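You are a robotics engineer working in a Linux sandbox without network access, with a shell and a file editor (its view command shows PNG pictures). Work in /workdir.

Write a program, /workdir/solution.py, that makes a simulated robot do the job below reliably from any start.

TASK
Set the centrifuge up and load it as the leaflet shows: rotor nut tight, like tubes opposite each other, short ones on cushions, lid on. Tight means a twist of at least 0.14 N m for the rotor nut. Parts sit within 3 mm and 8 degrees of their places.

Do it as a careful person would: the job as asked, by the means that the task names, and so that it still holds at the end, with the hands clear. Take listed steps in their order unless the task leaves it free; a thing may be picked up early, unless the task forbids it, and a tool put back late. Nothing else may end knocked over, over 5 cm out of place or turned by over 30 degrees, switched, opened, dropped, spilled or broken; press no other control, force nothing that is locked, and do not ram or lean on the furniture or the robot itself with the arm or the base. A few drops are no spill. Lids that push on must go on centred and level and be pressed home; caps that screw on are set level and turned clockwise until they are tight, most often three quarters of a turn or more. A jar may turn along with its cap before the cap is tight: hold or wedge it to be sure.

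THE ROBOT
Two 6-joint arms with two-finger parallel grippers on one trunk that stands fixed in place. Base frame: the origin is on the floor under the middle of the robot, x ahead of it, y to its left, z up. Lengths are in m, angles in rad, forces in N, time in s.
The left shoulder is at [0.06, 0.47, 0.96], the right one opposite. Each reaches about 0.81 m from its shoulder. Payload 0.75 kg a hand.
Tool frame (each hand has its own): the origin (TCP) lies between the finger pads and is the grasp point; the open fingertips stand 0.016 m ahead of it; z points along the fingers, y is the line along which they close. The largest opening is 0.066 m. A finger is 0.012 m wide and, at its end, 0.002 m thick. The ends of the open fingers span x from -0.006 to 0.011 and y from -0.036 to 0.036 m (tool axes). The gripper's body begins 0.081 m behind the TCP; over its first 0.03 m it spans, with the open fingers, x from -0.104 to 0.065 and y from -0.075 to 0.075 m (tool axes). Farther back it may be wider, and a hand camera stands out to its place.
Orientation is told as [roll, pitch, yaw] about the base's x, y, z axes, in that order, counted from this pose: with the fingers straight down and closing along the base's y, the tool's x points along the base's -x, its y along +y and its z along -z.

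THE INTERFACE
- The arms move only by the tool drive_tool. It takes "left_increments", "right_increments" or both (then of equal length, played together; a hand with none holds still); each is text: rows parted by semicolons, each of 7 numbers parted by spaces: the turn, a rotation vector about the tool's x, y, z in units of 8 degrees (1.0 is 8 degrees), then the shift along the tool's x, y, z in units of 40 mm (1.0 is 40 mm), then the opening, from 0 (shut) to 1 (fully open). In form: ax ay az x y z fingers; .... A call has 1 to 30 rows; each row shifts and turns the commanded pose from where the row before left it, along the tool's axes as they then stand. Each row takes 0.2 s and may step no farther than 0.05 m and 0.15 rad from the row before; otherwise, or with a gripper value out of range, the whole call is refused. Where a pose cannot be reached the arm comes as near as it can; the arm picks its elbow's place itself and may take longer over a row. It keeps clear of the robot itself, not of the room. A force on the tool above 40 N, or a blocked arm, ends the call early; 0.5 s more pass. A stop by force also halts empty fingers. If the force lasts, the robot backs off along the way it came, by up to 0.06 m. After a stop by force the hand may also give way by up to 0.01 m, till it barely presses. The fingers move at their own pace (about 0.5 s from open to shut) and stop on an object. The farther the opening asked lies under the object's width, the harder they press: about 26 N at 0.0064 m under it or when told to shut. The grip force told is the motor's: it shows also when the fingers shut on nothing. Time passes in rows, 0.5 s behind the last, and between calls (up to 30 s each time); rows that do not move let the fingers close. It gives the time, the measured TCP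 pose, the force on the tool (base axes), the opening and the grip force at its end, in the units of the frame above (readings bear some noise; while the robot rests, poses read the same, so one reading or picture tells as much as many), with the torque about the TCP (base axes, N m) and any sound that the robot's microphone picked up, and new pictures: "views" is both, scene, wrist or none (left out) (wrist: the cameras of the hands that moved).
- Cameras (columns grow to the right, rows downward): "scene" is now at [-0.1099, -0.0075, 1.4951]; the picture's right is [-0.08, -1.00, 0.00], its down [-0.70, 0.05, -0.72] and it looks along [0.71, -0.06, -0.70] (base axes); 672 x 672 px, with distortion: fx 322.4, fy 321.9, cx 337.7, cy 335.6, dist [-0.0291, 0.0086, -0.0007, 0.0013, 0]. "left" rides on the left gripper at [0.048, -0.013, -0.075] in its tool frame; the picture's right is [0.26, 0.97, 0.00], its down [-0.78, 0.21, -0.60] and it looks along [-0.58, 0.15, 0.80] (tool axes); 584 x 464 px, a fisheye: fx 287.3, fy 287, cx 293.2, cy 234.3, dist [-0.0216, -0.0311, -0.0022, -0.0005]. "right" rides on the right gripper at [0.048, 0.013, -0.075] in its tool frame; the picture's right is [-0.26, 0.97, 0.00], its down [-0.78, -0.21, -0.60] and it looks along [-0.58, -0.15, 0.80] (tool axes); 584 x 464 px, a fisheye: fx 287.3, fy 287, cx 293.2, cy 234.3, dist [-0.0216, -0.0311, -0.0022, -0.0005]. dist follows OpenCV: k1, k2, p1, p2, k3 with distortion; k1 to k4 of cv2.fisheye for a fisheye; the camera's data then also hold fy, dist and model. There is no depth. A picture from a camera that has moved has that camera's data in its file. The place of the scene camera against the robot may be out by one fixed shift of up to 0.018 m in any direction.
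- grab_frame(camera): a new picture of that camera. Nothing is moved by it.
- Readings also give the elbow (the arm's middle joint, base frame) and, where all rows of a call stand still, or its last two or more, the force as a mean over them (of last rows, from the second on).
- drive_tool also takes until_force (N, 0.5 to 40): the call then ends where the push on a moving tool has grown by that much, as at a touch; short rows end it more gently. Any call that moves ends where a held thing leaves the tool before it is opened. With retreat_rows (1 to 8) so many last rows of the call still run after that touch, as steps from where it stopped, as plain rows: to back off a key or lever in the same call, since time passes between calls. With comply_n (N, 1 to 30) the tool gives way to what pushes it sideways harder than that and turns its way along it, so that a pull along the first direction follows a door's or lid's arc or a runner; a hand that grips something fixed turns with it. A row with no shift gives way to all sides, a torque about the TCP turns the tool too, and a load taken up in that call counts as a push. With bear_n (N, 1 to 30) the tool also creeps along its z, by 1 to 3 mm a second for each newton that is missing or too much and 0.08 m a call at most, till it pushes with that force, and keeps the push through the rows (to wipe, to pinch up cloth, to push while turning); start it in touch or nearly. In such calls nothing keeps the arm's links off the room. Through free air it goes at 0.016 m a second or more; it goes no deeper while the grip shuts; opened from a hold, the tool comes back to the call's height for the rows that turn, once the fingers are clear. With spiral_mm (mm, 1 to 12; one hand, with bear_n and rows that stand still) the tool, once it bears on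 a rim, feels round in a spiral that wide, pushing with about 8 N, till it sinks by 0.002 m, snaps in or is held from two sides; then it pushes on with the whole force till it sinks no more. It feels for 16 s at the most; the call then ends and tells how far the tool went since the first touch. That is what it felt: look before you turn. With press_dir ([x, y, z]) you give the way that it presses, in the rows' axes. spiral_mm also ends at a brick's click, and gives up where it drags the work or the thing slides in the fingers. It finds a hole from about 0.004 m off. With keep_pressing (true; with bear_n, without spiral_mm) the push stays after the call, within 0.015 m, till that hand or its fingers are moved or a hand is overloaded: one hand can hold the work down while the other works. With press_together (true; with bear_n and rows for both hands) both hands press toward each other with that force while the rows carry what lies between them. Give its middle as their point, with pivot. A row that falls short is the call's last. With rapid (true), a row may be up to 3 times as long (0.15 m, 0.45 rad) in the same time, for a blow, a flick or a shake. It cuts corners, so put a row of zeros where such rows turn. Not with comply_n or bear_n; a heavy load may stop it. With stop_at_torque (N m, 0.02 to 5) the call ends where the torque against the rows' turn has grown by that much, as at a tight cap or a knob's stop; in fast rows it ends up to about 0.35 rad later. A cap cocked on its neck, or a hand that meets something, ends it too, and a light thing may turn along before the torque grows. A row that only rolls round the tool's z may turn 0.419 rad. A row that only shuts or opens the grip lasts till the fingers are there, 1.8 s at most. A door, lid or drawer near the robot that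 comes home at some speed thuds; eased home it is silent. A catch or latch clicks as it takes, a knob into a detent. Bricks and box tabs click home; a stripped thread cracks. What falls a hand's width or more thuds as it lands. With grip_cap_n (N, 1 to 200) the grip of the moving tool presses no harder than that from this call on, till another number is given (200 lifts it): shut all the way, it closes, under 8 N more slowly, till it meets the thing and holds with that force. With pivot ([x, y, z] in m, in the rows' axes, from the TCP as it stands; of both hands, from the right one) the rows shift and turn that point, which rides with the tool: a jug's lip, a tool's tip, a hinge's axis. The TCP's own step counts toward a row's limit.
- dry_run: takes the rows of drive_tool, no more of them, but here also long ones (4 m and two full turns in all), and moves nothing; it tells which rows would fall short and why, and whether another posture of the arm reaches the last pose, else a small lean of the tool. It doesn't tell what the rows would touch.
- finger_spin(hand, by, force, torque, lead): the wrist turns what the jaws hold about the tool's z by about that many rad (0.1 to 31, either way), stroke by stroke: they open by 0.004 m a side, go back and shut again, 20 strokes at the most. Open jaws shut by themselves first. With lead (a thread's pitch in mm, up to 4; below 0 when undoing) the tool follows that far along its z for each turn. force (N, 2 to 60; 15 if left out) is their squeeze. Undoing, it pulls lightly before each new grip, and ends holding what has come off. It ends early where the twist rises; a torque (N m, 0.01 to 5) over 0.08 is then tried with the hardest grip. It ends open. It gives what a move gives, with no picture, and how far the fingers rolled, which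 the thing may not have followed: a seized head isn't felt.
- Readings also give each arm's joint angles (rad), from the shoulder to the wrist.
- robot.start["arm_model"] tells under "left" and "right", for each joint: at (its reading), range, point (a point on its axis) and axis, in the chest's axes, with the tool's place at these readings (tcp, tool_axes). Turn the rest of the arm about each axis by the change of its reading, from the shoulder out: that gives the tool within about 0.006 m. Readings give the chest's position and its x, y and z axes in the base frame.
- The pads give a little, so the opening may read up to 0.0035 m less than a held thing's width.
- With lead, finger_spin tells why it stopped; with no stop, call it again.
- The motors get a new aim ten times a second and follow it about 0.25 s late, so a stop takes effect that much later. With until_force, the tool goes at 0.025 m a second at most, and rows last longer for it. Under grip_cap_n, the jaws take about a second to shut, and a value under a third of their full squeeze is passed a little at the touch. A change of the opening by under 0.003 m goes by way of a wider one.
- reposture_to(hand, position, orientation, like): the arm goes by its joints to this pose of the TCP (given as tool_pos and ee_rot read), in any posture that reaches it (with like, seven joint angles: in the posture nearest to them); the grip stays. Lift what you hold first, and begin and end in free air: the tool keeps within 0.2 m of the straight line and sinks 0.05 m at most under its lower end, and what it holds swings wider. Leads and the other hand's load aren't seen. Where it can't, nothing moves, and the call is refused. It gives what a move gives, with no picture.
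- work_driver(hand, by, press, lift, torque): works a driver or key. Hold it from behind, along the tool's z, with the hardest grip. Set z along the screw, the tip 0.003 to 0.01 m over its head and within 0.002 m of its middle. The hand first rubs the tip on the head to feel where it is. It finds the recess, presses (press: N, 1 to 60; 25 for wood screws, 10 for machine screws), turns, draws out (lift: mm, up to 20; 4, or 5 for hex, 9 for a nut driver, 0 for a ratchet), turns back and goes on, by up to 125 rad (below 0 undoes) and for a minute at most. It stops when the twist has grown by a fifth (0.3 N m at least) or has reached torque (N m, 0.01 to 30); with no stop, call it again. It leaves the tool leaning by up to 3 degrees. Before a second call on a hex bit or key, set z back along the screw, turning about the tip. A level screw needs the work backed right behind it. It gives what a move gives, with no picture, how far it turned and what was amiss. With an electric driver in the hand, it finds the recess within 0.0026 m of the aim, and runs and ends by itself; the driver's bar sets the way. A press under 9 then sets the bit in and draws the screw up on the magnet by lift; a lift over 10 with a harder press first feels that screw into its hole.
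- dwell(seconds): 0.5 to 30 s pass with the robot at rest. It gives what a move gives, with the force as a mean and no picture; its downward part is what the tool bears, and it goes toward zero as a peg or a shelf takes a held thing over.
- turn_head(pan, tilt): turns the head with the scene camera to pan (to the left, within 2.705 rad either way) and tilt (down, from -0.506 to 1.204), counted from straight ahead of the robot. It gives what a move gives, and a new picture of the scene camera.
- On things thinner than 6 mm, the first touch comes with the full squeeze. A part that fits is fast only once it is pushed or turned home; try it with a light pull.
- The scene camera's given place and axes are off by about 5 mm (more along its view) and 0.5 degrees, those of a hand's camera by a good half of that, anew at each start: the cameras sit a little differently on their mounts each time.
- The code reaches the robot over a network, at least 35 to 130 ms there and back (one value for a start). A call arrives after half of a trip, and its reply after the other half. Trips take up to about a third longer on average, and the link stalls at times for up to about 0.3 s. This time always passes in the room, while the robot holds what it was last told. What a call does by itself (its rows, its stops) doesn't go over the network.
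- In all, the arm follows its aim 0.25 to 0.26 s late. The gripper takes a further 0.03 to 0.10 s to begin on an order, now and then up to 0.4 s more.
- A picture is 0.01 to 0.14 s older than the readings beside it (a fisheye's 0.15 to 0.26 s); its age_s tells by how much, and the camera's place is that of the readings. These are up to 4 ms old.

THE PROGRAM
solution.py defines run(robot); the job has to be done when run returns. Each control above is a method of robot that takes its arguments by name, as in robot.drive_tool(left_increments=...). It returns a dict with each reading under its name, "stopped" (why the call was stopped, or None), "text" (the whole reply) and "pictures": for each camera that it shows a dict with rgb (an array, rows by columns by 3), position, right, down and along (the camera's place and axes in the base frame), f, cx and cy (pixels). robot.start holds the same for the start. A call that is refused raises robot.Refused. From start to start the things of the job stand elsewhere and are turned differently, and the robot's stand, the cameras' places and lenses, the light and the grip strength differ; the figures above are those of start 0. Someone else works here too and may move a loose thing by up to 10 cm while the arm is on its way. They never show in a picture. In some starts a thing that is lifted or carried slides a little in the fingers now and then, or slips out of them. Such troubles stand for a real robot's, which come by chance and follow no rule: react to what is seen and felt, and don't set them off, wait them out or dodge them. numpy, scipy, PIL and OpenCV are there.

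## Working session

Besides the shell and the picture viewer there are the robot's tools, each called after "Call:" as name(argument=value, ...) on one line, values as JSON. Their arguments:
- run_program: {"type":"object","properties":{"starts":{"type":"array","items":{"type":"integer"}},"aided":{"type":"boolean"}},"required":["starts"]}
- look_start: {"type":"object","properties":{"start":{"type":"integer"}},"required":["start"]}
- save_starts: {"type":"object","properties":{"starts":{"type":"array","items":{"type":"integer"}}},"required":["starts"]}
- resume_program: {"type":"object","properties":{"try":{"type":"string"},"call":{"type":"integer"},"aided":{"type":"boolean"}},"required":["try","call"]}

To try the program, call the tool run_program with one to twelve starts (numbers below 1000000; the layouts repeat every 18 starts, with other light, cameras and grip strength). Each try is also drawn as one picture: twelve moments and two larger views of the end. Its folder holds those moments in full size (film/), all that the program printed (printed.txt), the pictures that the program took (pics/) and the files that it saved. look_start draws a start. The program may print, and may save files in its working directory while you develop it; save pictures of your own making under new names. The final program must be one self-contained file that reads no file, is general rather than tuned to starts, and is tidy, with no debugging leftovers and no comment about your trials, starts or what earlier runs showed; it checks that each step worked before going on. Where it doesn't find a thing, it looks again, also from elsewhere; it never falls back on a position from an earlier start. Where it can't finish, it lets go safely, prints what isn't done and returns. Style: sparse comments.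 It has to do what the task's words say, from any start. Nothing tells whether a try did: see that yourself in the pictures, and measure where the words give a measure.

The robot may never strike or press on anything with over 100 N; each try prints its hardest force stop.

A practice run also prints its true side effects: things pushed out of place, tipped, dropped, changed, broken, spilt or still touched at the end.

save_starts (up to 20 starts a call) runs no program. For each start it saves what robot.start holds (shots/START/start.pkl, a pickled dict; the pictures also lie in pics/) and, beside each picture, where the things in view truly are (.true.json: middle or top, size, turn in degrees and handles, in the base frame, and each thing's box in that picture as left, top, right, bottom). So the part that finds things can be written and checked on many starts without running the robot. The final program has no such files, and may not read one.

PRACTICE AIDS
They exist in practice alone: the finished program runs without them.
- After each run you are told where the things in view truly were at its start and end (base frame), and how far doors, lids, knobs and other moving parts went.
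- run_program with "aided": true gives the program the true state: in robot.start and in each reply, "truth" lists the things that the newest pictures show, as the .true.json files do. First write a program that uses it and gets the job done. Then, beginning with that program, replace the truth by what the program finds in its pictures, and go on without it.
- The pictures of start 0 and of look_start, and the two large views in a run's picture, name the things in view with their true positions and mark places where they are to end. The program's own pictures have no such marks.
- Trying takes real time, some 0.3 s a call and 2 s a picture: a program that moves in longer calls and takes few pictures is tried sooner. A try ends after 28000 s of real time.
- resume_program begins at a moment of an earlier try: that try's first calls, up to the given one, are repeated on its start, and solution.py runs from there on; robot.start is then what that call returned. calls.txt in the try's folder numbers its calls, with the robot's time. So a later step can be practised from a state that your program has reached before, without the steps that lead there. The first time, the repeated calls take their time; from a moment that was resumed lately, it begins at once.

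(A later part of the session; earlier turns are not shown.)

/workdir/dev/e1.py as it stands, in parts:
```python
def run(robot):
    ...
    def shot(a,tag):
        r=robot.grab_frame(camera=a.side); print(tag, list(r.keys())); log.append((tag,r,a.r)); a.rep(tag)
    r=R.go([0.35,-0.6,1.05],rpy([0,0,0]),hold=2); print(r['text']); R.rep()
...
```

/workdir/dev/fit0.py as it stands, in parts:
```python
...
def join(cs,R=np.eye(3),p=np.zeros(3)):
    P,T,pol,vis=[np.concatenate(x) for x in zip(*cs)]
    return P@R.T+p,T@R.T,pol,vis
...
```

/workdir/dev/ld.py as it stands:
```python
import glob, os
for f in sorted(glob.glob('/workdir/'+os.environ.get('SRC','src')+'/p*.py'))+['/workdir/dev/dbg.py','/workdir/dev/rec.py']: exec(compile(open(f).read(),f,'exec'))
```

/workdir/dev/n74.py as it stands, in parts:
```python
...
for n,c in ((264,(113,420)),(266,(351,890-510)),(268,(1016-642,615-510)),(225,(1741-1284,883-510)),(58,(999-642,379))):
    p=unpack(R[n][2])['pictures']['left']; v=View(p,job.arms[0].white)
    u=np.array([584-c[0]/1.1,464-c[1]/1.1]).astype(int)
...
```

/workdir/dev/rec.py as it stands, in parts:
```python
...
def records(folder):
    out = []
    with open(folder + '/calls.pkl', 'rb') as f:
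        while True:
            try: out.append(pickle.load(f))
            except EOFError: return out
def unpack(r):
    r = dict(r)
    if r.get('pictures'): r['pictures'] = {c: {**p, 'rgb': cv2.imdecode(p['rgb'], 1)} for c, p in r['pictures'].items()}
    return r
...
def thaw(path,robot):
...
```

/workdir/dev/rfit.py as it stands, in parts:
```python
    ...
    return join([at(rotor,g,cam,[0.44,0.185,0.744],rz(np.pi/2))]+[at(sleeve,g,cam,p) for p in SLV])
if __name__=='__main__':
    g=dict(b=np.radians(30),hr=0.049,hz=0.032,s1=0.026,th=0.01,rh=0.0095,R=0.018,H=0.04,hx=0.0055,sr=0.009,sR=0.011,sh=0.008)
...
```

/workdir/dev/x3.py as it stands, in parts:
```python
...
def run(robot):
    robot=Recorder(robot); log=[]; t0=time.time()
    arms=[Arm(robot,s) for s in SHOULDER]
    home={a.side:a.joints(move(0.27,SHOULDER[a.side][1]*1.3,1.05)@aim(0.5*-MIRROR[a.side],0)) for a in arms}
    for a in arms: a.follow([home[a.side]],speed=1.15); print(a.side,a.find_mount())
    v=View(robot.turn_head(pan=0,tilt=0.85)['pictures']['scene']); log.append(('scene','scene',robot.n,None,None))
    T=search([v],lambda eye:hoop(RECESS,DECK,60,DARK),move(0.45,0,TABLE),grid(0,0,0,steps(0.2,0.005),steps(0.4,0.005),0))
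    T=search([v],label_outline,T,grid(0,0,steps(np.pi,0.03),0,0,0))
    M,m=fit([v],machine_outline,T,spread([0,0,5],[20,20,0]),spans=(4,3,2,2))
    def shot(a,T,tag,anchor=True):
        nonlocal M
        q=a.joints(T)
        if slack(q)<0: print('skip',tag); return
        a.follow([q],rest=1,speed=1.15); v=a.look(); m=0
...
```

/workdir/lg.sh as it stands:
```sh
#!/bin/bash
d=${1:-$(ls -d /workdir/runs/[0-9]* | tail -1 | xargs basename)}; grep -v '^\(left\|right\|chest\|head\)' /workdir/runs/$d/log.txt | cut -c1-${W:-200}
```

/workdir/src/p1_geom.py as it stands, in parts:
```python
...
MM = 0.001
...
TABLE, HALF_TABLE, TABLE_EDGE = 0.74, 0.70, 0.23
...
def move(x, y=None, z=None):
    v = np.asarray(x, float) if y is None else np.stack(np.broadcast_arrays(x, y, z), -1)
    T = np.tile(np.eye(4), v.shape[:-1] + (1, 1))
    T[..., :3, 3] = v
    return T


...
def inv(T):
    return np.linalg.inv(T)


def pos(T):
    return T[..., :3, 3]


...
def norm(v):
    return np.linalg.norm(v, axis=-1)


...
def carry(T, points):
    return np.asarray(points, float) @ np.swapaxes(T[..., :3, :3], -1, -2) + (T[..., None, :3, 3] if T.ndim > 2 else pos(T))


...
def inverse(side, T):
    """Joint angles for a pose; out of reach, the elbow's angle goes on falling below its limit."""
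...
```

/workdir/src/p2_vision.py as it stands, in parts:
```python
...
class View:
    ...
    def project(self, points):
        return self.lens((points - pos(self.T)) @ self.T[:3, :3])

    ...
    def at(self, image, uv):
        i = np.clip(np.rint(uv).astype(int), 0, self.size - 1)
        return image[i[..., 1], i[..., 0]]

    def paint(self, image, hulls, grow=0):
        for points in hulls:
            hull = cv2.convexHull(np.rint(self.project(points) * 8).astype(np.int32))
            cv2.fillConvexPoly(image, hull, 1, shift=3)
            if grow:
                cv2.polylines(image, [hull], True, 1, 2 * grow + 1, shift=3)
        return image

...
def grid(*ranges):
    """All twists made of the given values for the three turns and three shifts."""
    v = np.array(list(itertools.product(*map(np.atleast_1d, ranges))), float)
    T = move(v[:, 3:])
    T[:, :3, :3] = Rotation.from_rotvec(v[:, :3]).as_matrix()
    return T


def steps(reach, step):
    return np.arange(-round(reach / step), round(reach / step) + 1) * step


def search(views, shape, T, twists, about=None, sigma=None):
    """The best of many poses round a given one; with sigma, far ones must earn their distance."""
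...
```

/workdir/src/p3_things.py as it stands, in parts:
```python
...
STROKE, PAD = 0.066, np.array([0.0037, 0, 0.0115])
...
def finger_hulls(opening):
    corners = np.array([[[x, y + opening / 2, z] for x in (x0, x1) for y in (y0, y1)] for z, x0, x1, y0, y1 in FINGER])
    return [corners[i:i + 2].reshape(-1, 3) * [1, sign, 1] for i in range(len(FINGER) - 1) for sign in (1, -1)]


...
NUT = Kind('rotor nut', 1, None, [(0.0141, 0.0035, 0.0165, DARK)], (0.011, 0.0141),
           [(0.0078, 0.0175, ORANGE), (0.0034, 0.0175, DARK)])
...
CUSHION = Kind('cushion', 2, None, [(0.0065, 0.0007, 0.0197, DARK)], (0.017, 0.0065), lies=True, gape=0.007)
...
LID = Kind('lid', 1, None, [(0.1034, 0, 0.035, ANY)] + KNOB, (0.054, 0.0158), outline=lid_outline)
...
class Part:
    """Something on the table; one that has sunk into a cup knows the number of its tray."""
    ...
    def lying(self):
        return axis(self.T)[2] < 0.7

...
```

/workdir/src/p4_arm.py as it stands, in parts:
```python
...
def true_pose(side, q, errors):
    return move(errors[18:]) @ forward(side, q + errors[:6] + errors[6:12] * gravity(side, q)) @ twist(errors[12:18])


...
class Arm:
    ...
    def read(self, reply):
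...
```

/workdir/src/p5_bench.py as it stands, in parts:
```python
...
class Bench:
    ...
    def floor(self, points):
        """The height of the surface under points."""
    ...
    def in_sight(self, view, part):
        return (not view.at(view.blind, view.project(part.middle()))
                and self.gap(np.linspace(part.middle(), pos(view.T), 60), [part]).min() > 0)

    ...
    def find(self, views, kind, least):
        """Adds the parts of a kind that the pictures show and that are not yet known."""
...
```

View /workdir/v/a.png

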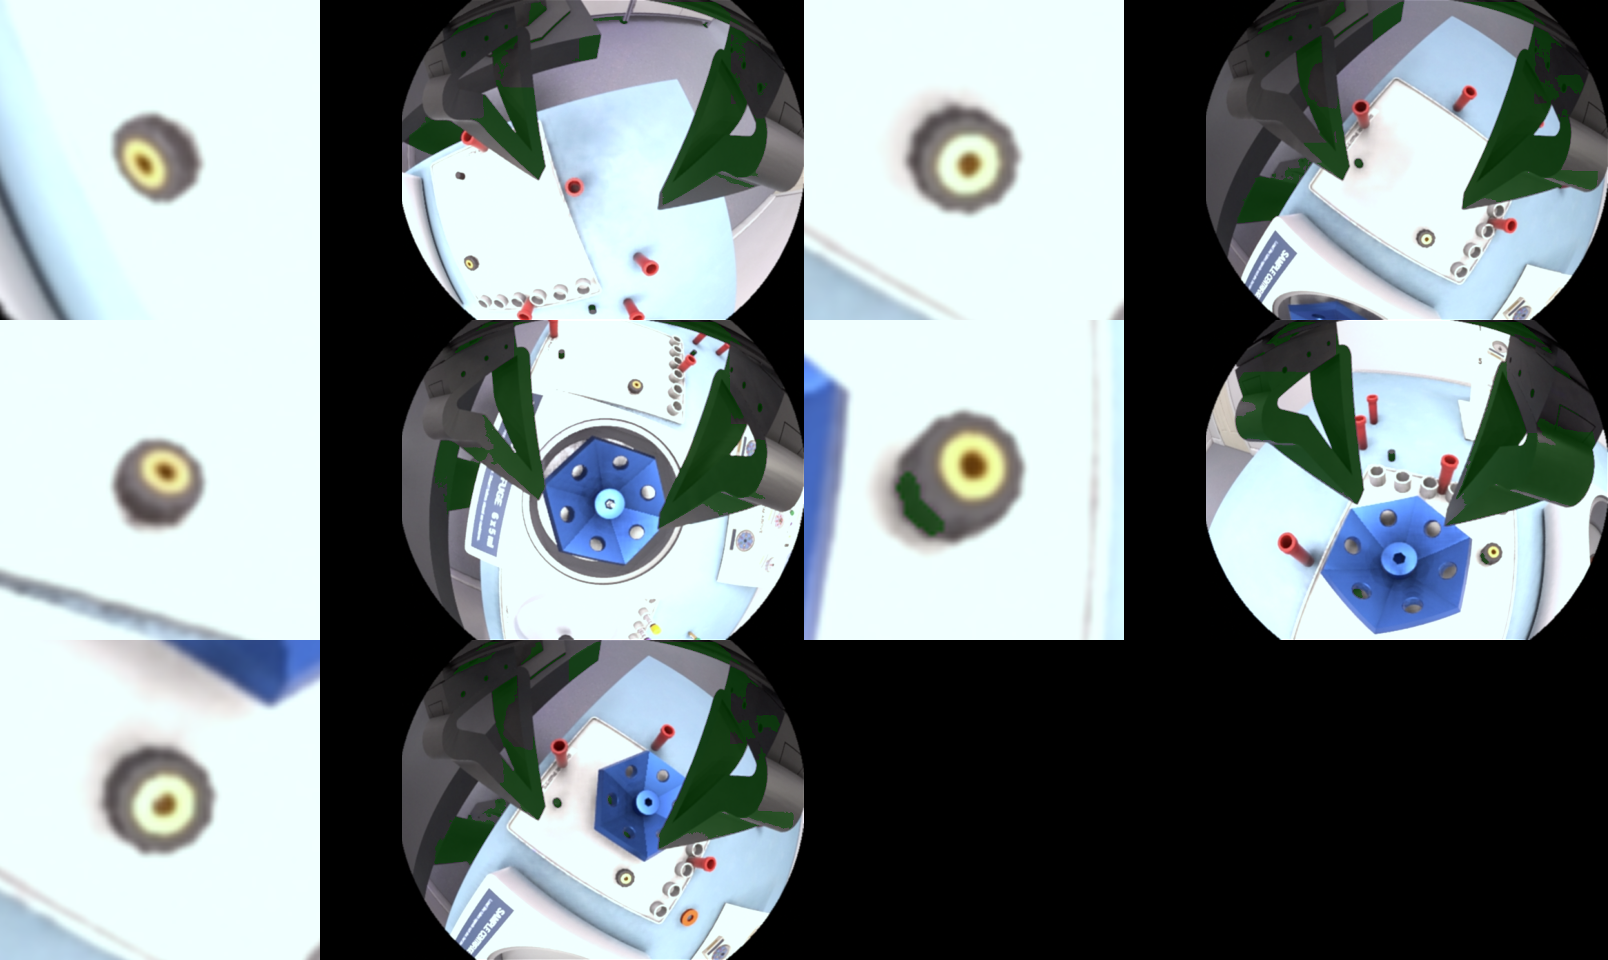

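```bash
cd /workdir; ls -la runs/*/calls.pkl | awk '{print $5/1e6, $9}' | tr '\n' ';'; cat dev/sv.py | head -40; df -h . | tail -1
```

```text
10.2418 runs/009_start27/calls.pkl;10.4565 runs/009_start33/calls.pkl;10.0382 runs/009_start34/calls.pkl;10.2027 runs/009_start35/calls.pkl;14.7161 runs/010_start2/calls.pkl;17.5256 runs/010_start7/calls.pkl;2.66194 runs/011_start7/calls.pkl;1.22788 runs/012_start7/calls.pkl;1.7275 runs/013_start7/calls.pkl;2.42484 runs/014_start7/calls.pkl;7.19933 runs/015_start7/calls.pkl;2.18667 runs/016_start7/calls.pkl;8.6469 runs/017_start7/calls.pkl;2.25236 runs/018_start7/calls.pkl;5.25386 runs/019_start7/calls.pkl;7.61747 runs/020_start7/calls.pkl;10.1353 runs/021_start1/calls.pkl;10.0902 runs/021_start11/calls.pkl;9.81726 runs/021_start12/calls.pkl;10.0081 runs/021_start13/calls.pkl;10.4386 runs/021_start15/calls.pkl;10.2873 runs/021_start16/calls.pkl;10.4495 runs/021_start17/calls.pkl;10.427 runs/021_start2/calls.pkl;10.2548 runs/021_start4/calls.pkl;10.3721 runs/021_start9/calls.pkl;0.863625 runs/022_start15/calls.pkl;0.965134 runs/023_start15/calls.pkl;1.09621 runs/024_start15/calls.pkl;21.3346 runs/025_start4/calls.pkl;14.8218 runs/025_start6/calls.pkl;1.99808 runs/026_start4/calls.pkl;1.52386 runs/027_start4/calls.pkl;13.003 runs/028_start6/calls.pkl;15.2376 runs/030_start37/calls.pkl;11.2051 runs/031_start71/calls.pkl;14.7412 runs/032_start70/calls.pkl;32.7584 runs/033_start74/calls.pkl;25.9307 runs/033_start82/calls.pkl;31.5426 runs/033_start88/calls.pkl;exec(open('/workdir/dev/ld.py').read())
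for f in sorted(glob.glob('/workdir/runs/'+sys.argv[1]+'*')):
    job=thaw(sorted(glob.glob(f+'/snap/*.pkl'))[0],None); b=job.bench
    R=records(f); tr=all_true([r[2].get('truth') for r in R])
    errs=[];un=[]
    for p in b.parts:
        d=[(norm(pos(T)[:2]-carry(p.T,[0,0,p.kind.length/2])[:2]),T) for k,T,t in tr if k is p.kind]
        e=min([x[0] for x in d],default=9)
        (errs if e<0.015 else un).append(round(e/MM) if e<0.015 else (p.kind.name,(pos(p.T)).round(3).tolist(),np.round(p.score,2).tolist()))
    miss=[(k.name,t['centre']) for k,T,t in tr if not any(p.kind is k and norm(pos(T)[:2]-pos(p.T)[:2])<0.02 for p in b.parts)]
    print(f[-8:],len(b.parts),'err',max(errs),np.median(errs),'unmatched',un,'missed',miss,[(k.name,len(b.all(k))) for k in KINDS if len(b.all(k))!=k.count],'lying',[p.kind.name for p in b.parts if p.lying()])
/dev/vda        252G  3.0G   79G   4% /
```

```bash
cd /workdir; cat > dev/dk.py <<'E'
exec(open('/workdir/dev/ld.py').read())
note=lambda *a:0
def load(run):
    f='/workdir/runs/'+run; s=sorted(glob.glob(f+'/snap/*.pkl'))[0]; job=thaw(s,None); n=int(s[-8:-4]); R=records(f); views=[]
    for k,(name,kw,r) in enumerate(R[:n+1]):
        if k<5: continue
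        if name=='grab_frame' and kw['camera']!='scene' or name=='turn_head':
            side=kw.get('camera','scene'); p=unpack(r)['pictures'][side]
            if side=='scene': v=View(p,job.scene_white); v.T=job.scene_fix@v.T
            else:
                a=[a for a in job.arms if a.side==side][0]; v=View(p,a.white); q=inverse(side,v.T@inv(a.told_mount)); v.T=a.mount
                v.paint(v.blind,finger_hulls(STROKE),2); v.T=true_pose(side,q,a.errors)@a.mount
            v.n=k; v.side=side; views.append(v)
    return job,views,R
RUNS=[f.split('/')[-2] for f in sorted(glob.glob('/workdir/runs/*/calls.pkl')) if glob.glob(f[:-9]+'snap/*.pkl') and os.path.getsize(f)>9.5e6]
if __name__=='__main__' and len(sys.argv)>1 and sys.argv[1]=='stat':
  for run in RUNS:
    try: job,views,R=load(run)
    except Exception as e: print(run,'fail',repr(e)); continue
    b=job.bench; out={}
    things=[(p.kind,p.T) for p in b.parts if p.kind in(NUT,CUSHION,LID) and not p.lying()]
    if run=='033_start74': things.append((NUT,move(0.4565,0.2775,0.744)))
    for side in ('left','right','scene'):
      st={}
      for v in [v for v in views if v.side==side]:
        g=v.rgb.max(2)
        P=pos(grid(0,0,0,np.arange(.26,.72,.02),b.machine.T[1,3]+steps(.62,.02),TABLE)); P=P[(b.floor(P)<TABLE+MM)]
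        uv=v.project(P); ok=v.at(v.blind,uv)==0
        if ok.sum()>30: st.setdefault('table',[]).append(np.median(v.at(g,uv[ok])))
        st.setdefault('p75',[]).append(np.percentile(g[v.blind==0],75))
        for k,T in things:
            c=v.project(carry(T,k.middle)); d=norm(pos(T)-pos(v.T))
            if v.at(v.blind,c) or (d>0.36 and side!='scene') or not b.in_sight(v,[p for p in b.parts+[Part(k,T)] if p.T is T][0]): continue
            m=v.paint(np.zeros_like(v.blind),[carry(T,k.patch)])>0
            if m.sum()>8: st.setdefault(k.name[:4]+k.name[-1],[]).append(np.percentile(g[m],45))
      print(run,side[0],' '.join('%s %d-%d'%(k,min(x),max(x)) for k,x in st.items()))
E
python3 dev/dk.py stat
```

```text
010_start2 fail ValueError("invalid literal for int() with base 10: '/057'")
010_start7 fail ValueError("invalid literal for int() with base 10: '/058'")
021_start1 fail ValueError("invalid literal for int() with base 10: '/058'")
021_start11 fail ValueError("invalid literal for int() with base 10: '/056'")
021_start12 fail ValueError("invalid literal for int() with base 10: '/056'")
021_start13 fail ValueError("invalid literal for int() with base 10: '/058'")
021_start15 fail ValueError("invalid literal for int() with base 10: '/058'")
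021_start16 fail ValueError("invalid literal for int() with base 10: '/057'")
021_start17 fail ValueError("invalid literal for int() with base 10: '/056'")
021_start2 fail ValueError("invalid literal for int() with base 10: '/057'")
021_start4 fail ValueError("invalid literal for int() with base 10: '/057'")
021_start9 fail ValueError("invalid literal for int() with base 10: '/060'")
025_start4 l table 92-169 p75 152-199 rotot 21-76 cushn 49-52
025_start4 r table 129-168 p75 143-205 rotot 83-96 cushn 55-55 lidd 69-84
025_start4 s table 140-140 p75 147-147 lidd 52-52 rotot 83-83 cushn 54-56
025_start6 l table 129-168 p75 149-188 rotot 53-85 cushn 41-51
025_start6 r table 142-172 p75 155-204 cushn 61-61 lidd 55-88
025_start6 s table 141-141 p75 150-150 lidd 51-51 rotot 82-82 cushn 63-72
028_start6 l table 46-153 p75 89-159 rotot 35-54 cushn 30-46
028_start6 r table 113-153 p75 158-188 lidd 49-49
028_start6 s 
030_start37 l table 145-184 p75 170-232 cushn 64-70 rotot 71-71
030_start37 r table 164-217 p75 186-253 cushn 76-76 lidd 89-113
030_start37 s table 150-150 p75 165-165 lidd 57-57 rotot 86-86 cushn 68-94
031_start71 l table 119-171 p75 143-174 rotot 58-61 cushn 18-61
031_start71 r table 151-188 p75 164-212 rotot 73-73 cushn 64-64 lidd 54-92
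031_start71 s table 172-172 p75 193-193 lidd 66-66 rotot 116-116 cushn 73-106
032_start70 l table 126-168 p75 155-188 rotot 72-74 cushn 55-58
032_start70 r table 144-190 p75 170-224 lidd 70-93
032_start70 s table 147-147 p75 160-160 lidd 57-57 rotot 97-97 cushn 101-112
033_start74 l table 218-260 p75 244-263 rotot 107-153 cushn 69-100
033_start74 r table 167-224 p75 182-247 lidd 95-109
033_start74 s table 166-166 p75 178-178 lidd 65-65 cushn 98-98 rotot 105-105
033_start82 l table 153-190 p75 163-205 cushn 51-52 rotot 88-100
033_start82 r table 125-169 p75 143-187 lidd 69-81
033_start82 s table 154-154 p75 171-171 lidd 63-63 rotot 102-102 cushn 76-107
033_start88 l table 149-202 p75 174-228 rotot 70-98 cushn 56-80
033_start88 r table 149-200 p75 176-246 lidd 80-96
033_start88 s table 173-173 p75 177-177 lidd 67-67 rotot 113-113 cushn 87-96
```

```bash
cd /workdir; sed -i "s/n=int(s\[-8:-4\])/n=int(os.path.basename(s)[:-4])/" dev/dk.py; cat > dev/dk2.py <<'E'
exec(open('/workdir/dev/dk.py').read())
old=View.mask
def variant(cap,thr,seed):
    def mask(self,hue):
        if hue is not None: return old(self,hue)
        log = np.log(self.rgb + 14)
        strength, angle = cv2.cartToPolar(log[..., 0] - log[..., 1], log[..., 2] - log[..., 1])
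        grey, width = cv2.max(cv2.max(self.rgb[..., 0], self.rgb[..., 1]), self.rgb[..., 2]), 31 if self.fisheye else 7
        around = cv2.morphologyEx(cv2.resize(grey, None, fx=0.25, fy=0.25), cv2.MORPH_CLOSE, np.ones((width, width)))
        grey = grey / np.clip(cv2.resize(around, tuple(self.size)), 1, cap(grey[self.blind==0]))
        found = (grey < thr) & (strength < 0.3) & (self.blind == 0)
        labels = cv2.connectedComponents(found.astype(np.uint8))[1]
        return (np.bincount(labels[found & (grey < seed)], minlength=labels.max() + 1) > 1)[labels]
    return mask
V={'old':old,'p75 .56 .44':variant(lambda g:np.percentile(g,75),.56,.44),'p75 .62 .46':variant(lambda g:np.percentile(g,75),.62,.46)}
for run in RUNS[int(sys.argv[1])::2]:
    if run in('028_start6',): continue
    try: job,views,R=load(run)
    except Exception as e: print(run,'fail',repr(e)); continue
    b=job.bench; b.missed=[]; keep=[p for p in b.parts if p.kind.hue is not None]
    for p in keep: p.seated=False
    for name,m in V.items():
        View.mask=m; b.parts=list(keep)
        for v in views: v.patches={}
        for k in (LID,NUT,CUSHION): b.find(views,k,0.6)
        print(run,'%-12s'%name,' | '.join('%s%s %d,%d %.1f %.2f'%(p.kind.name[:3],'L'*int(p.lying()),*pos(p.T)[:2]/MM,*p.score) for p in b.parts if p.kind.hue is None),flush=True)
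E
(python3 dev/dk2.py 0 > /tmp/a0.txt 2>&1 &) ; python3 dev/dk2.py 1 > /tmp/a1.txt 2>&1; sleep 20; cat /tmp/a0.txt /tmp/a1.txt | cut -c1-220
```

```text
010_start2 old          lid 419,-212 5.9 0.77 | rot 454,275 5.3 0.99 | cus 592,452 4.6 0.94 | cus 302,312 2.5 0.93
010_start2 p75 .56 .44  lid 419,-212 5.9 0.77 | rot 454,275 5.8 1.00 | cus 592,452 5.3 0.94 | cus 302,312 2.9 0.93
010_start2 p75 .62 .46  lid 419,-212 4.9 0.78 | rot 454,275 6.0 1.00 | cus 592,452 4.6 0.94 | cus 302,312 3.0 0.93
021_start1 old          lid 417,-414 9.5 0.69 | rot 451,360 3.4 0.87 | cus 295,57 6.6 0.98 | cus 269,247 2.3 0.95
021_start1 p75 .56 .44  lid 417,-414 9.4 0.68 | rot 451,360 3.4 0.87 | cus 295,57 6.2 0.84 | cus 269,247 2.2 0.95
021_start1 p75 .62 .46  lid 417,-414 9.0 0.68 | rot 451,360 3.3 0.87 | cus 295,57 5.0 0.84 | cusL 580,133 1.5 0.46
021_start12 old          lid 412,-319 8.1 0.71 | rot 649,162 5.8 0.77 | cusL 513,159 1.7 0.80 | cus 516,230 1.1 0.50
021_start12 p75 .56 .44  lid 412,-319 8.1 0.70 | rot 649,162 6.4 0.75 | cusL 514,159 1.8 0.79 | cus 515,233 0.7 0.60
021_start12 p75 .62 .46  lid 412,-319 7.6 0.71 | rot 649,162 5.8 0.76 | cusL 513,164 1.2 0.38 | cusL 423,55 0.7 0.52
021_start15 old          lid 387,-304 3.2 0.63 | rot 285,321 2.1 0.65 | cus 657,348 5.9 0.96 | cus 313,161 1.7 1.00
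021_start15 p75 .56 .44  lid 387,-306 3.9 0.65 | rot 284,322 3.4 0.88 | cus 657,348 7.1 0.95 | cus 314,161 2.7 1.00
021_start15 p75 .62 .46  lid 387,-306 3.9 0.65 | rot 284,322 2.4 0.89 | cus 657,348 7.4 0.96 | cus 313,161 3.0 0.99
021_start17 old          lid 411,-215 5.5 0.76 | rot 657,63 5.6 0.97 | cus 255,262 3.9 0.98 | cus 477,280 3.4 1.00
021_start17 p75 .56 .44  lid 411,-215 6.6 0.68 | rot 657,63 6.9 0.97 | cus 476,281 7.1 0.94 | cus 255,262 4.4 0.98
021_start17 p75 .62 .46  lid 411,-215 5.8 0.68 | rot 657,63 6.5 0.97 | cus 477,280 8.0 1.00 | cus 255,262 4.3 0.98
021_start4 old          lid 414,-210 6.6 0.65 | rot 302,244 4.6 0.90 | cus 468,219 2.4 0.78 | cus 291,425 2.4 0.95
021_start4 p75 .56 .44  lid 414,-210 6.6 0.65 | rot 302,244 3.6 0.75 | cus 291,425 2.4 0.94 | cus 468,219 1.9 0.78
021_start4 p75 .62 .46  lid 414,-209 6.4 0.64 | rot 302,244 3.4 0.74 | cus 291,425 2.0 0.94 | cusL 580,252 1.9 0.34
025_start4 old          lid 414,-210 6.6 0.64 | rot 302,244 4.7 0.79 | cus 466,218 2.6 0.72 | cus 291,423 2.6 0.94
025_start4 p75 .56 .44  lid 414,-209 6.4 0.65 | rot 302,243 3.6 0.87 | cus 291,423 2.7 0.94 | cus 466,218 1.9 0.85
025_start4 p75 .62 .46  lid 414,-210 6.5 0.64 | rot 302,243 3.1 0.87 | cus 291,423 2.3 0.94 | cusL 579,251 1.9 0.43
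031_start71 old          lid 412,-215 4.1 0.63 | rot 659,63 6.5 0.83 | cus 477,280 5.7 0.97 | cus 256,262 4.0 0.90
031_start71 p75 .56 .44  lid 412,-215 4.6 0.64 | rot 659,63 5.8 0.84 | cus 477,280 6.2 0.96 | cus 256,262 5.2 0.90
031_start71 p75 .62 .46  lid 412,-215 4.8 0.63 | rot 659,63 5.3 0.82 | cus 477,280 6.8 0.96 | cus 256,262 4.5 0.90
033_start74 old          lid 419,-211 4.6 0.84 | cus 592,454 2.2 1.00 | cusL 455,259 0.9 0.46
033_start74 p75 .56 .44  lid 419,-210 6.9 0.81 | rot 454,275 7.4 0.86 | cus 591,454 7.5 0.99 | cus 302,312 3.3 0.85
033_start74 p75 .62 .46  lid 419,-210 6.5 0.80 | rot 454,275 8.3 0.86 | cus 591,454 7.2 1.00 | cus 302,312 3.8 0.84 | cusL 535,327 2.4 0.49
033_start88 old          lid 423,-337 7.2 0.60 | rot 663,233 3.1 0.80 | cus 562,454 4.1 0.91 | cus 516,425 3.0 0.94
033_start88 p75 .56 .44  lid 423,-337 8.3 0.60 | rot 663,233 4.4 0.82 | cus 562,454 6.0 0.91 | cus 516,425 5.2 0.93
033_start88 p75 .62 .46  lid 423,-337 7.7 0.61 | rot 663,233 3.7 0.81 | cus 562,454 6.9 0.90 | cus 516,425 5.4 0.94
010_start7 old          lid 414,-262 5.7 0.57 | rot 616,224 5.6 0.82 | cus 630,297 6.2 0.94 | cus 644,379 5.2 0.99
010_start7 p75 .56 .44  lid 414,-262 6.5 0.66 | rot 616,224 6.0 0.90 | cus 644,379 6.9 1.00 | cus 630,297 6.6 0.94
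010_start7 p75 .62 .46  lid 414,-262 6.5 0.65 | rot 616,224 5.4 0.90 | cus 644,379 7.5 0.99 | cus 630,297 5.3 0.94
021_start11 old          lid 410,-212 5.9 0.67 | rot 311,296 3.9 0.84 | cus 302,376 2.8 0.76 | cus 283,255 2.8 0.73
021_start11 p75 .56 .44  lid 410,-212 6.0 0.67 | rot 311,296 4.1 0.85 | cus 302,376 3.1 0.76 | cus 283,255 2.6 0.73
021_start11 p75 .62 .46  lid 410,-212 5.8 0.68 | rot 311,296 4.3 0.84 | cus 302,376 3.6 0.78 | cus 283,255 2.4 0.72
021_start13 old          lid 410,-316 9.0 0.79 | rot 261,302 2.8 0.73 | cus 614,91 8.7 0.96 | cus 441,417 2.6 0.75
021_start13 p75 .56 .44  lid 410,-316 8.9 0.79 | rot 261,302 2.9 0.73 | cus 614,91 9.1 0.96 | cus 441,417 3.1 0.73
021_start13 p75 .62 .46  lid 410,-316 8.7 0.78 | rot 261,302 2.3 0.80 | cus 614,91 9.2 0.95 | cus 441,417 3.2 0.72
021_start16 old          lid 422,-338 9.9 0.73 | rot 663,232 5.7 0.95 | cus 561,454 4.2 1.00 | cus 516,425 3.0 0.98
021_start16 p75 .56 .44  lid 422,-338 9.5 0.73 | rot 663,232 5.5 0.94 | cus 561,454 5.3 1.00 | cus 516,425 3.8 0.98
021_start16 p75 .62 .46  lid 422,-338 9.1 0.73 | rot 663,232 4.7 0.95 | cus 561,454 5.4 1.00 | cus 516,425 4.2 0.98
021_start2 old          lid 420,-212 6.6 0.70 | rot 455,275 5.4 0.93 | cus 592,453 5.5 0.99 | cus 303,311 2.4 0.90
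021_start2 p75 .56 .44  lid 420,-212 6.6 0.70 | rot 455,275 7.4 0.98 | cus 592,453 4.6 0.99 | cus 303,311 2.9 0.89
021_start2 p75 .62 .46  lid 420,-212 6.2 0.70 | rot 455,275 7.5 0.98 | cus 592,453 4.8 0.99 | cus 303,311 3.1 0.89
021_start9 old          lid 419,-411 11.8 0.61 | rot 608,-122 4.6 0.93 | cus 435,57 6.5 0.94 | cus 457,334 1.7 0.58
021_start9 p75 .56 .44  lid 419,-411 11.8 0.61 | rot 608,-122 4.7 0.94 | cus 435,57 9.4 0.94 | cus 457,334 2.1 0.61
021_start9 p75 .62 .46  lid 419,-411 11.3 0.61 | rot 608,-122 4.4 0.93 | cus 435,57 9.9 0.94 | cus 457,334 2.2 0.60
025_start6 old          lid 410,-199 6.7 0.75 | rot 371,258 6.0 0.89 | cus 428,554 3.9 0.70 | cus 307,268 3.8 0.95
025_start6 p75 .56 .44  lid 410,-199 6.9 0.73 | rot 371,258 5.8 0.82 | cus 428,554 4.2 0.70 | cus 307,268 4.1 0.95
025_start6 p75 .62 .46  lid 410,-199 6.6 0.74 | rot 372,258 5.4 0.81 | cus 307,268 4.5 0.95 | cus 428,554 4.3 0.71
030_start37 old          lid 418,-416 7.2 0.77 | rot 451,359 2.5 0.87 | cus 294,56 5.3 0.95 | cus 269,247 1.8 0.91
030_start37 p75 .56 .44  lid 417,-416 8.3 0.73 | rot 451,359 2.8 0.88 | cus 294,56 6.6 0.95 | cus 269,247 2.3 0.91
030_start37 p75 .62 .46  lid 417,-415 8.8 0.72 | rot 451,359 2.9 0.88 | cus 294,56 5.3 0.98 | cus 268,246 1.9 0.96
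032_start70 old          lid 421,-338 6.6 0.73 | rot 662,231 4.3 0.93 | cus 561,453 3.9 0.91 | cus 515,423 3.3 0.83
032_start70 p75 .56 .44  lid 421,-338 7.1 0.73 | rot 662,231 4.4 0.93 | cus 561,453 5.1 0.83 | cus 515,423 4.3 0.87
032_start70 p75 .62 .46  lid 421,-338 6.7 0.73 | rot 662,231 3.9 0.92 | cus 561,453 5.2 0.87 | cus 515,423 4.6 0.87
033_start82 old          lid 415,-312 9.0 0.76 | rot 320,319 1.8 0.91 | cus 609,421 3.7 0.75 | cus 560,220 2.6 0.77
033_start82 p75 .56 .44  lid 415,-312 8.8 0.76 | rot 319,319 3.2 0.85 | cus 609,421 4.4 0.77 | cusL 580,239 0.8 0.51
033_start82 p75 .62 .46  lid 415,-312 8.6 0.77 | rot 319,319 2.7 0.76 | cus 609,421 4.9 0.76 | cusL 580,239 0.9 0.50
```

```bash
cd /workdir; grep -H "found" runs/03[1-3]*/log.txt | awk '{ $1=$1 }1' | python3 -c "
import sys,re
for l in sys.stdin:
    m=re.search(r'runs/(\S+)/log.txt: ?(\d+) \d+ found (.*?) (\d+) \[(.*?)\] \[(.*?)\]',l)
    if not m: continue
    v=[float(x) for x in m[5].split()]; s=[float(x) for x in m[6].split()]
    if abs(v[0])+abs(v[1])>40 or s[1]<0.55: print(m[1],m[2],m[3],m[4],'L' if abs(v[0])+abs(v[1])>40 else 'S',v[3:],s)
"; python3 - <<'E'
import json
for s in (12,10,4):
    print(s,[(t['name'],t['centre']) for t in json.load(open(f'/workdir/shots/{s}/pics/000_scene.true.json'))['things'] if 'cush' in t['name'] or 'centri' in t['name']])
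E
```

```text
033_start74 59 cushion 21 L [455.2, 259.7, 752.1] [0.92, 0.5]
033_start80 57 cushion 21 L [588.2, 272.8, 750.9] [0.72, 0.43]
033_start80 637 cushion 16 S [230.9, -529.8, 740.0] [0.64, 0.25]
033_start80 657 cushion 9 L [575.2, 319.9, 754.4] [0.5, 0.32]
033_start80 764 cushion 1 L [576.9, 550.2, 746.5] [0.63, 1.0]
033_start84 58 sleeve 21 S [683.2, 240.8, 739.3] [6.72, 0.51]
033_start84 58 sleeve 21 S [645.1, 310.1, 740.4] [6.35, 0.52]
033_start84 58 sleeve 21 S [632.4, 87.1, 741.4] [5.52, 0.52]
033_start84 58 rotor nut 21 S [647.0, 162.2, 736.3] [6.16, 0.53]
033_start84 58 cushion 21 S [512.3, 235.6, 745.0] [2.39, 0.52]
033_start84 58 cushion 21 L [512.6, 160.1, 751.0] [2.19, 0.65]
033_start84 533 cushion 1 L [512.6, 161.0, 750.5] [0.51, 0.58]
033_start98 58 lid 21 S [410.5, -298.5, 743.5] [3.96, 0.53]
033_start98 663 cushion 1 L [592.3, 582.3, 746.5] [0.65, 1.0]
12 [('centrifuge', [0.42, -0.052, 0.794]), ('tube cushion', [0.52, 0.158, 0.754]), ('tube cushion', [0.518, 0.226, 0.754])]
10 [('centrifuge', [0.418, -0.049, 0.794]), ('tube cushion', [0.561, 0.216, 0.754]), ('tube cushion', [0.613, 0.417, 0.75])]
4 [('centrifuge', [0.415, 0.069, 0.794]), ('tube cushion', [0.293, 0.425, 0.754]), ('tube cushion', [0.469, 0.22, 0.75])]
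```

```bash
cd /workdir; for r in 033_start84 033_start80 033_start98; do echo == $r; ./lg.sh $r | grep -n "cushion\|TROUBLE\|leave\|cup grip\|tip \|cups" | grep -v "coax\|tipping" | cut -c1-210; done
```

```text
== 033_start84
29: 58  253 found cushion 21 [ -0.8   0.3   0.  512.3 235.6 745. ] [2.39 0.52]
30: 58  253 found cushion 21 [-23.2  87.8  23.2 512.6 160.1 751. ] [2.19 0.65]
486:493 1450 options cushion [0.51 0.24 0.74] [(np.float64(4.8), 'l', 'cushion', [0.491, -0.087, 0.779])]
488:495 1465 far cushion left 0.81 0.42 36 [  0.3   0.2   0.  514.  232.9 744. ] [ 1.8 -2.7 -1. ]
491:497 1473 far cushion left 1.00 0.01 36 [ -0.   -1.    0.  512.3 232.1 744. ] [-1.8 -0.8  0. ]
499:504 1487 place cushion 0.7 [ 1.02  0.77  1.14 -0.41  0.6   0.47]
523:523 1547 options cushion [0.53 0.16 0.75] [(np.float64(33.0), 'l', 'cushion', [0.353, -0.008, 0.78]), (np.float64(32.1), 'l', 'cushion', [0.331, -0.143, 0.841]), (inf, None, 'cushion', None), (np.floa
525:525 1561 far cushion left 0.81 0.79 36 [ 119.7   14.9 -119.7  531.4  166.7  750.5] [ 4.5  7.3 -0. ]
528:527 1566 far cushion left 0.56 0.04 36 [ 111.3   28.3 -111.3  527.4  171.9  750.5] [-4.   5.2  0. ]
531:529 1571 TROUBLE the cushion is not where it was
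532:533 1580 found cushion 1 [-35.4  84.9  35.4 512.6 161.  750.5] [0.51 0.58]
533:533 1589 options cushion [0.53 0.17 0.75] [(np.float64(17.1), 'l', 'cushion', [0.353, -0.008, 0.78]), (np.float64(19.4), 'l', 'cushion', [0.327, 0.045, 0.841]), (inf, None, 'cushion', None), (np.float
535:535 1600 far cushion left 0.58 0.33 36 [-105.5   36.2  105.5  526.5  155.3  750.5] [  0.1 -19.7  -0. ]
537:535 1601 TROUBLE no grip was found on the cushion
538:535 1610 options cushion [0.53 0.15 0.75] [(np.float64(50.7), 'l', 'cushion', [0.353, -0.008, 0.78]), (np.float64(51.7), 'l', 'cushion', [0.327, 0.045, 0.841]), (inf, None, 'cushion', None), (np.float
539:535 1610 TROUBLE no hand can get at the cushion
540:539 1629 found cushion 2 [  0.7  -0.5   0.1 517.3 165.6 743.3] [0.76 0.58]
541:539 1636 options cushion [0.52 0.17 0.74] [(np.float64(19.3), 'l', 'cushion', [0.353, -0.008, 0.78]), (np.float64(15.6), 'l', 'cushion', [0.327, 0.045, 0.841]), (inf, None, 'cushion', None)]
543:541 1650 far cushion left 0.58 0.04 36 [  1.2   0.3  -0.4 525.  174.4 744. ] [7.8 8.7 0.7]
553:550 1667 TROUBLE the fingers missed the cushion
554:554 1678 found cushion 1 [ -0.9  -0.5  -0.  514.6 168.2 744. ] [0.53 1.  ]
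555:554 1684 options cushion [0.52 0.17 0.74] [(np.float64(10.9), 'l', 'cushion', [0.353, -0.008, 0.78]), (np.float64(4.0), 'l', 'cushion', [0.327, 0.045, 0.841])]
557:556 1699 far cushion left 1.00 0.05 36 [  0.4  -0.9   0.  515.5 167.4 744. ] [ 0.9 -0.9 -0. ]
568:566 1719 place cushion 0.0 [0.98 0.67 1.12 0.12 1.41 0.39]
576:577 1755 options cushion [0.33 0.04 0.84] [(np.float64(0.9), 'r', 'cushion', [0.353, -0.008, 0.78])]
577:580 1767 far cushion right 1.00 0.94 36 [  1.   -1.1  -0.  328.   45.4 840. ] [ 1.3  0.7 -0.7]
585:587 1790 place cushion 0.5 [0.74 0.79 0.99 0.42 1.4  0.71]
== 033_start80
29: 57  272 found cushion 21 [  0.3   0.5   0.  262.8 219.  735.4] [5.44 0.94]
30: 57  273 found cushion 21 [-93.4  49.8  93.4 588.2 272.8 750.9] [0.72 0.43]
74: 96  378 gone cushion [-93.4  49.8  93.4 588.2 272.8 750.9]
474:500 1477   cups [ 91.62 104.8   99.06  29.93  59.46  46.96]
477:500 1482 options cushion [0.26 0.22 0.73] [(np.float64(1.1), 'l', 'cushion', [0.454, -0.096, 0.78])]
478:502 1491 far cushion left 1.00 0.98 36 [  0.   -0.6   0.  265.5 217.5 740. ] [ 2.7 -1.5  4.6]
486:509 1505 place cushion 1.7 [ 0.79  0.8   1.09  0.58  0.81 -0.77]
509:527 1553 tip out [61.3 42.7 10.1  9.3]
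516:536 1572   cup grip 25.8 [-0.1 -0.3  0.  -1.   0.6 -0.7] [ 67.1 162.   -2.9 129.9  18.1  31.8] [ 0.36  0.87  1.19  0.04  1.05 -0.43]
519:539 1583   leave [  0.1   0.1   0.1 438.1 370.5 737.2] [-1.4  0.7 -0.3] 25.5
527:552 1607   cup grip 25.6 [ 0.   0.1  0.1 -0.2 -0.4 -0.1] [ 68.9 166.3  -0.  130.6  17.4  31.5] [ 0.16  0.83  1.27 -0.01  1.08 -0.47]
529:554 1612   leave [ -0.2  -0.2   0.6 439.6 368.7 737.5] [-0.5 -0.6 -1.1] 25.5
537:567 1636   cup grip 25.6 [ 0.1 -0.2 -0.2  0.5  0.5 -1.1] [ 68.9 166.3  -0.  130.6  17.4  31.5] [ 0.16  0.83  1.27 -0.01  1.08 -0.48]
540:570 1642   leave [  0.2   0.4   0.5 437.5 371.3 737.3] [-3.6  0.2 -2.4] 25.4
548:583 1670   cup grip 25.5 [ 0.1  0.2 -0.   0.   0.5 -0.5] [ 68.9 166.3  -0.  130.6  17.4  31.5] [ 0.16  0.82  1.28 -0.02  1.08 -0.47]
550:585 1676   leave [  0.    0.2   1.  438.8 369.1 738.2] [-1.9 -0.5 -0.8] 25.5
558:598 1705   cup grip 25.8 [-0.   0.2  0.   0.1  0.2 -0.6] [ 67.1 162.   -2.9 129.9  18.1  31.8] [ 0.14  0.77  1.38  0.04  0.95 -0.52]
561:601 1716   leave [  0.1   0.3  -0.  438.7 252.5 738.8] [-3.4  1.3 -2.8] 25.5
563:605 1727 TROUBLE too many tries
564:637 1841 found cushion 16 [  -0.3   -0.1    0.   230.9 -529.8  740. ] [0.64 0.25]
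565:637 1841 options cushion [ 0.23 -0.53  0.74] [(np.float64(2.0), 'r', 'cushion', [0.448, 0.062, 0.78])]
566:639 1853 far cushion right 0.33 0.00 36 [   0.9   -1.6    0.1  229.9 -537.2  740. ] [-1.  -7.4  0. ]
567:639 1853 TROUBLE the cushion is not where it was
568:657 1907 found cushion 9 [-76.1  64.6  76.1 575.2 319.9 754.4] [0.5  0.32]
569:657 1913 options cushion [0.57 0.32 0.75] [(np.float64(26.7), 'l', 'cushion', [0.448, 0.062, 0.78]), (np.float64(30.2), 'l', 'cushion', [0.361, -0.115, 0.841]), (inf, None, 'cushion', None), (np.float
571:659 1929 far cushion left 0.47 0.15 36 [-18.   88.7  18.  560.5 309.2 750.5] [-14.7 -10.7  -3.9]
573:659 1929 TROUBLE no grip was found on the cushion
574:659 1938 options cushion [0.58 0.32 0.75] [(np.float64(64.2), 'l', 'cushion', [0.448, 0.062, 0.78]), (np.float64(68.2), 'l', 'cushion', [0.353, 0.073, 0.841]), (inf, None, 'cushion', None), (np.float6
575:659 1938 TROUBLE no hand can get at the cushion
577:695 2082   cups [ 91.81 103.14  94.19  27.24  52.31  42.07]
578:695 2084 tip out [75.5 39.1 14.7 30.9]
585:704 2110   cup grip 25.5 [-0.3 -0.  -0.  -0.5  0.4 -1.3] [ 67.1 162.   -2.9 129.9  18.1  31.8] [ 0.36  0.87  1.18  0.04  1.05 -0.51]
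588:707 2122   leave [ -0.    0.5  -4.  443.7 355.8 739.5] [-1.8  1.  -3.6] 25.3
590:711 2132 tip 2.7
597:720 2152   cup grip 25.4 [-0.1 -0.2  0.1  0.3  0.4 -0.1] [ -50.5  121.9   23.5  123.5 -104.5   30.2] [ 0.68  1.    1.18 -1.    1.15  2.05]
609:742 2245   leave [ -0.    0.5   1.7 447.5 348.2 738.5] [ 0.3  0.  -0.9] 25.5
617:755 2281   cup grip 25.7 [-0.1 -0.   0.   0.3  0.5  0.2] [ 67.1 162.   -2.9 129.9  18.1  31.8] [ 0.18  0.8   1.32  0.04  0.99 -0.59]
620:758 2289   leave [  0.1  -0.   -4.6 438.8 267.6 738.4] [-1.  -1.1 -2.4] 25.6
623:764 2305 found cushion 1 [-78.6  62.7  78.6 576.9 550.2 746.5] [0.63 1.  ]
624:764 2306 options cushion [0.58 0.55 0.75] [(np.float64(2.7), 'l', 'cushion', [0.448, 0.062, 0.78])]
625:766 2315 far cushion left 1.00 0.99 36 [-77.9  63.2  77.9 576.8 551.6 746.5] [-0.1  1.5 -0. ]
633:773 2330 place cushion 0.2 [ 0.62  0.81  1.11  0.87  1.13 -1.43]
771:888 2682 TROUBLE the yellow tube is not where it was
== 033_start98
29: 58  276 found cushion 21 [ -0.2   1.1   0.  262.7 217.6 736.3] [4.05 0.95]
474:482 1408 found cushion 6 [ -0.4   0.3  -0.  505.5  52.1 828.2] [0.55 0.82]
477:482 1412 options cushion [0.26 0.22 0.74] [(np.float64(1.0), 'l', 'cushion', [0.454, -0.097, 0.78])]
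478:484 1423 far cushion left 1.00 0.99 36 [  0.6  -0.4  -0.  265.  216.9 740. ] [ 2.3 -0.7  3.7]
486:491 1435 place cushion 1.7 [ 0.79  0.79  1.11  0.6   0.79 -0.78]
509:509 1489 options cushion [0.51 0.05 0.83] [(np.float64(4.3), 'r', 'cushion', [0.448, 0.062, 0.78])]
510:512 1499 far cushion right 0.28 0.00 36 [ -0.3   0.4   0.  500.8  57.1 828.6] [-4.8  5.1  0.4]
511:512 1499 TROUBLE the cushion is not where it was
513:549 1600   cups [111.74 121.94 117.56  35.69  77.85  63.98]
514:549 1602 tip out [60.2 48.3 10.   9.3]
521:558 1628   cup grip 25.7 [ 0.   0.1 -0.1  0.5  1.5 -0.9] [ 67.1 162.   -2.9 129.9  18.1  31.8] [ 0.36  0.87  1.19  0.04  1.03 -0.43]
525:562 1641   leave [  0.3   0.4  -0.  437.7 372.4 737.6] [-1.5  0.1 -2.3] 25.6
527:566 1652 tip 1.5
534:575 1674   cup grip 25.3 [-0.3 -0.2  0.1 -0.8  0.8  0.1] [ -48.6  117.3   25.3  122.8 -105.2   29.6] [ 0.67  0.96  1.34 -1.15  1.13  2.19]
546:597 1770   leave [  0.    0.    0.1 442.9 374.4 738.8] [ 1.4 -1.  -0.1] 25.5
553:609 1803   cup grip 25.3 [-0.1 -0.1 -0.2  0.4  0.1 -0.1] [ 67.1 162.   -2.9 129.9  18.1  31.8] [ 0.13  0.78  1.37  0.05  0.96 -0.68]
555:611 1812   leave [  0.5   0.6  -0.1 436.9 252.5 738.5] [-4.2  0.2 -3.4] 24.4
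562:623 1841   cup grip 25.8 [-0.1 -0.1  0.2 -0.4 -0.2 -1.1] [ 67.1 162.   -2.9 129.9  18.1  31.8] [ 0.35  0.87  1.2   0.04  1.04 -0.72]
564:625 1848   leave [  0.1  -0.   -0.3 439.8 251.2 739.3] [ 0.2 -0.6 -2.4] 24.2
574:640 1880   cup grip 25.4 [-0.  -0.3  0.2 -1.2  0.  -0.1] [ 67.1 162.   -2.9 129.9  18.1  31.8] [ 0.35  0.87  1.18  0.05  1.06 -0.73]
576:642 1888   leave [  0.4   0.2  -0.7 437.  253.4 738.3] [ 0.6 -0.8  0.8] 24.2
584:655 1918   cup grip 25.5 [ 0.1 -0.1 -0.1 -0.5 -0.5 -1.2] [ 67.1 162.   -2.9 129.9  18.1  31.8] [ 0.35  0.87  1.18  0.05  1.06 -0.73]
586:657 1926   leave [  0.4   0.3  -0.7 437.5 252.6 737.3] [-3.8  1.3 -3.7] 24.5
588:661 1936 TROUBLE too many tries
589:663 1943 found cushion 1 [-97.2  45.8  97.2 592.3 582.3 746.5] [0.65 1.  ]
590:663 1943 options cushion [0.59 0.58 0.75] [(np.float64(2.7), 'l', 'cushion', [0.448, 0.062, 0.78])]
591:665 1953 far cushion left 1.00 0.99 36 [-97.7  45.3  97.7 592.3 582.9 746.5] [ 0.1  0.6 -0. ]
601:674 1970 place cushion 0.9 [ 0.62  0.81  1.12  0.87  1.13 -1.43]
```

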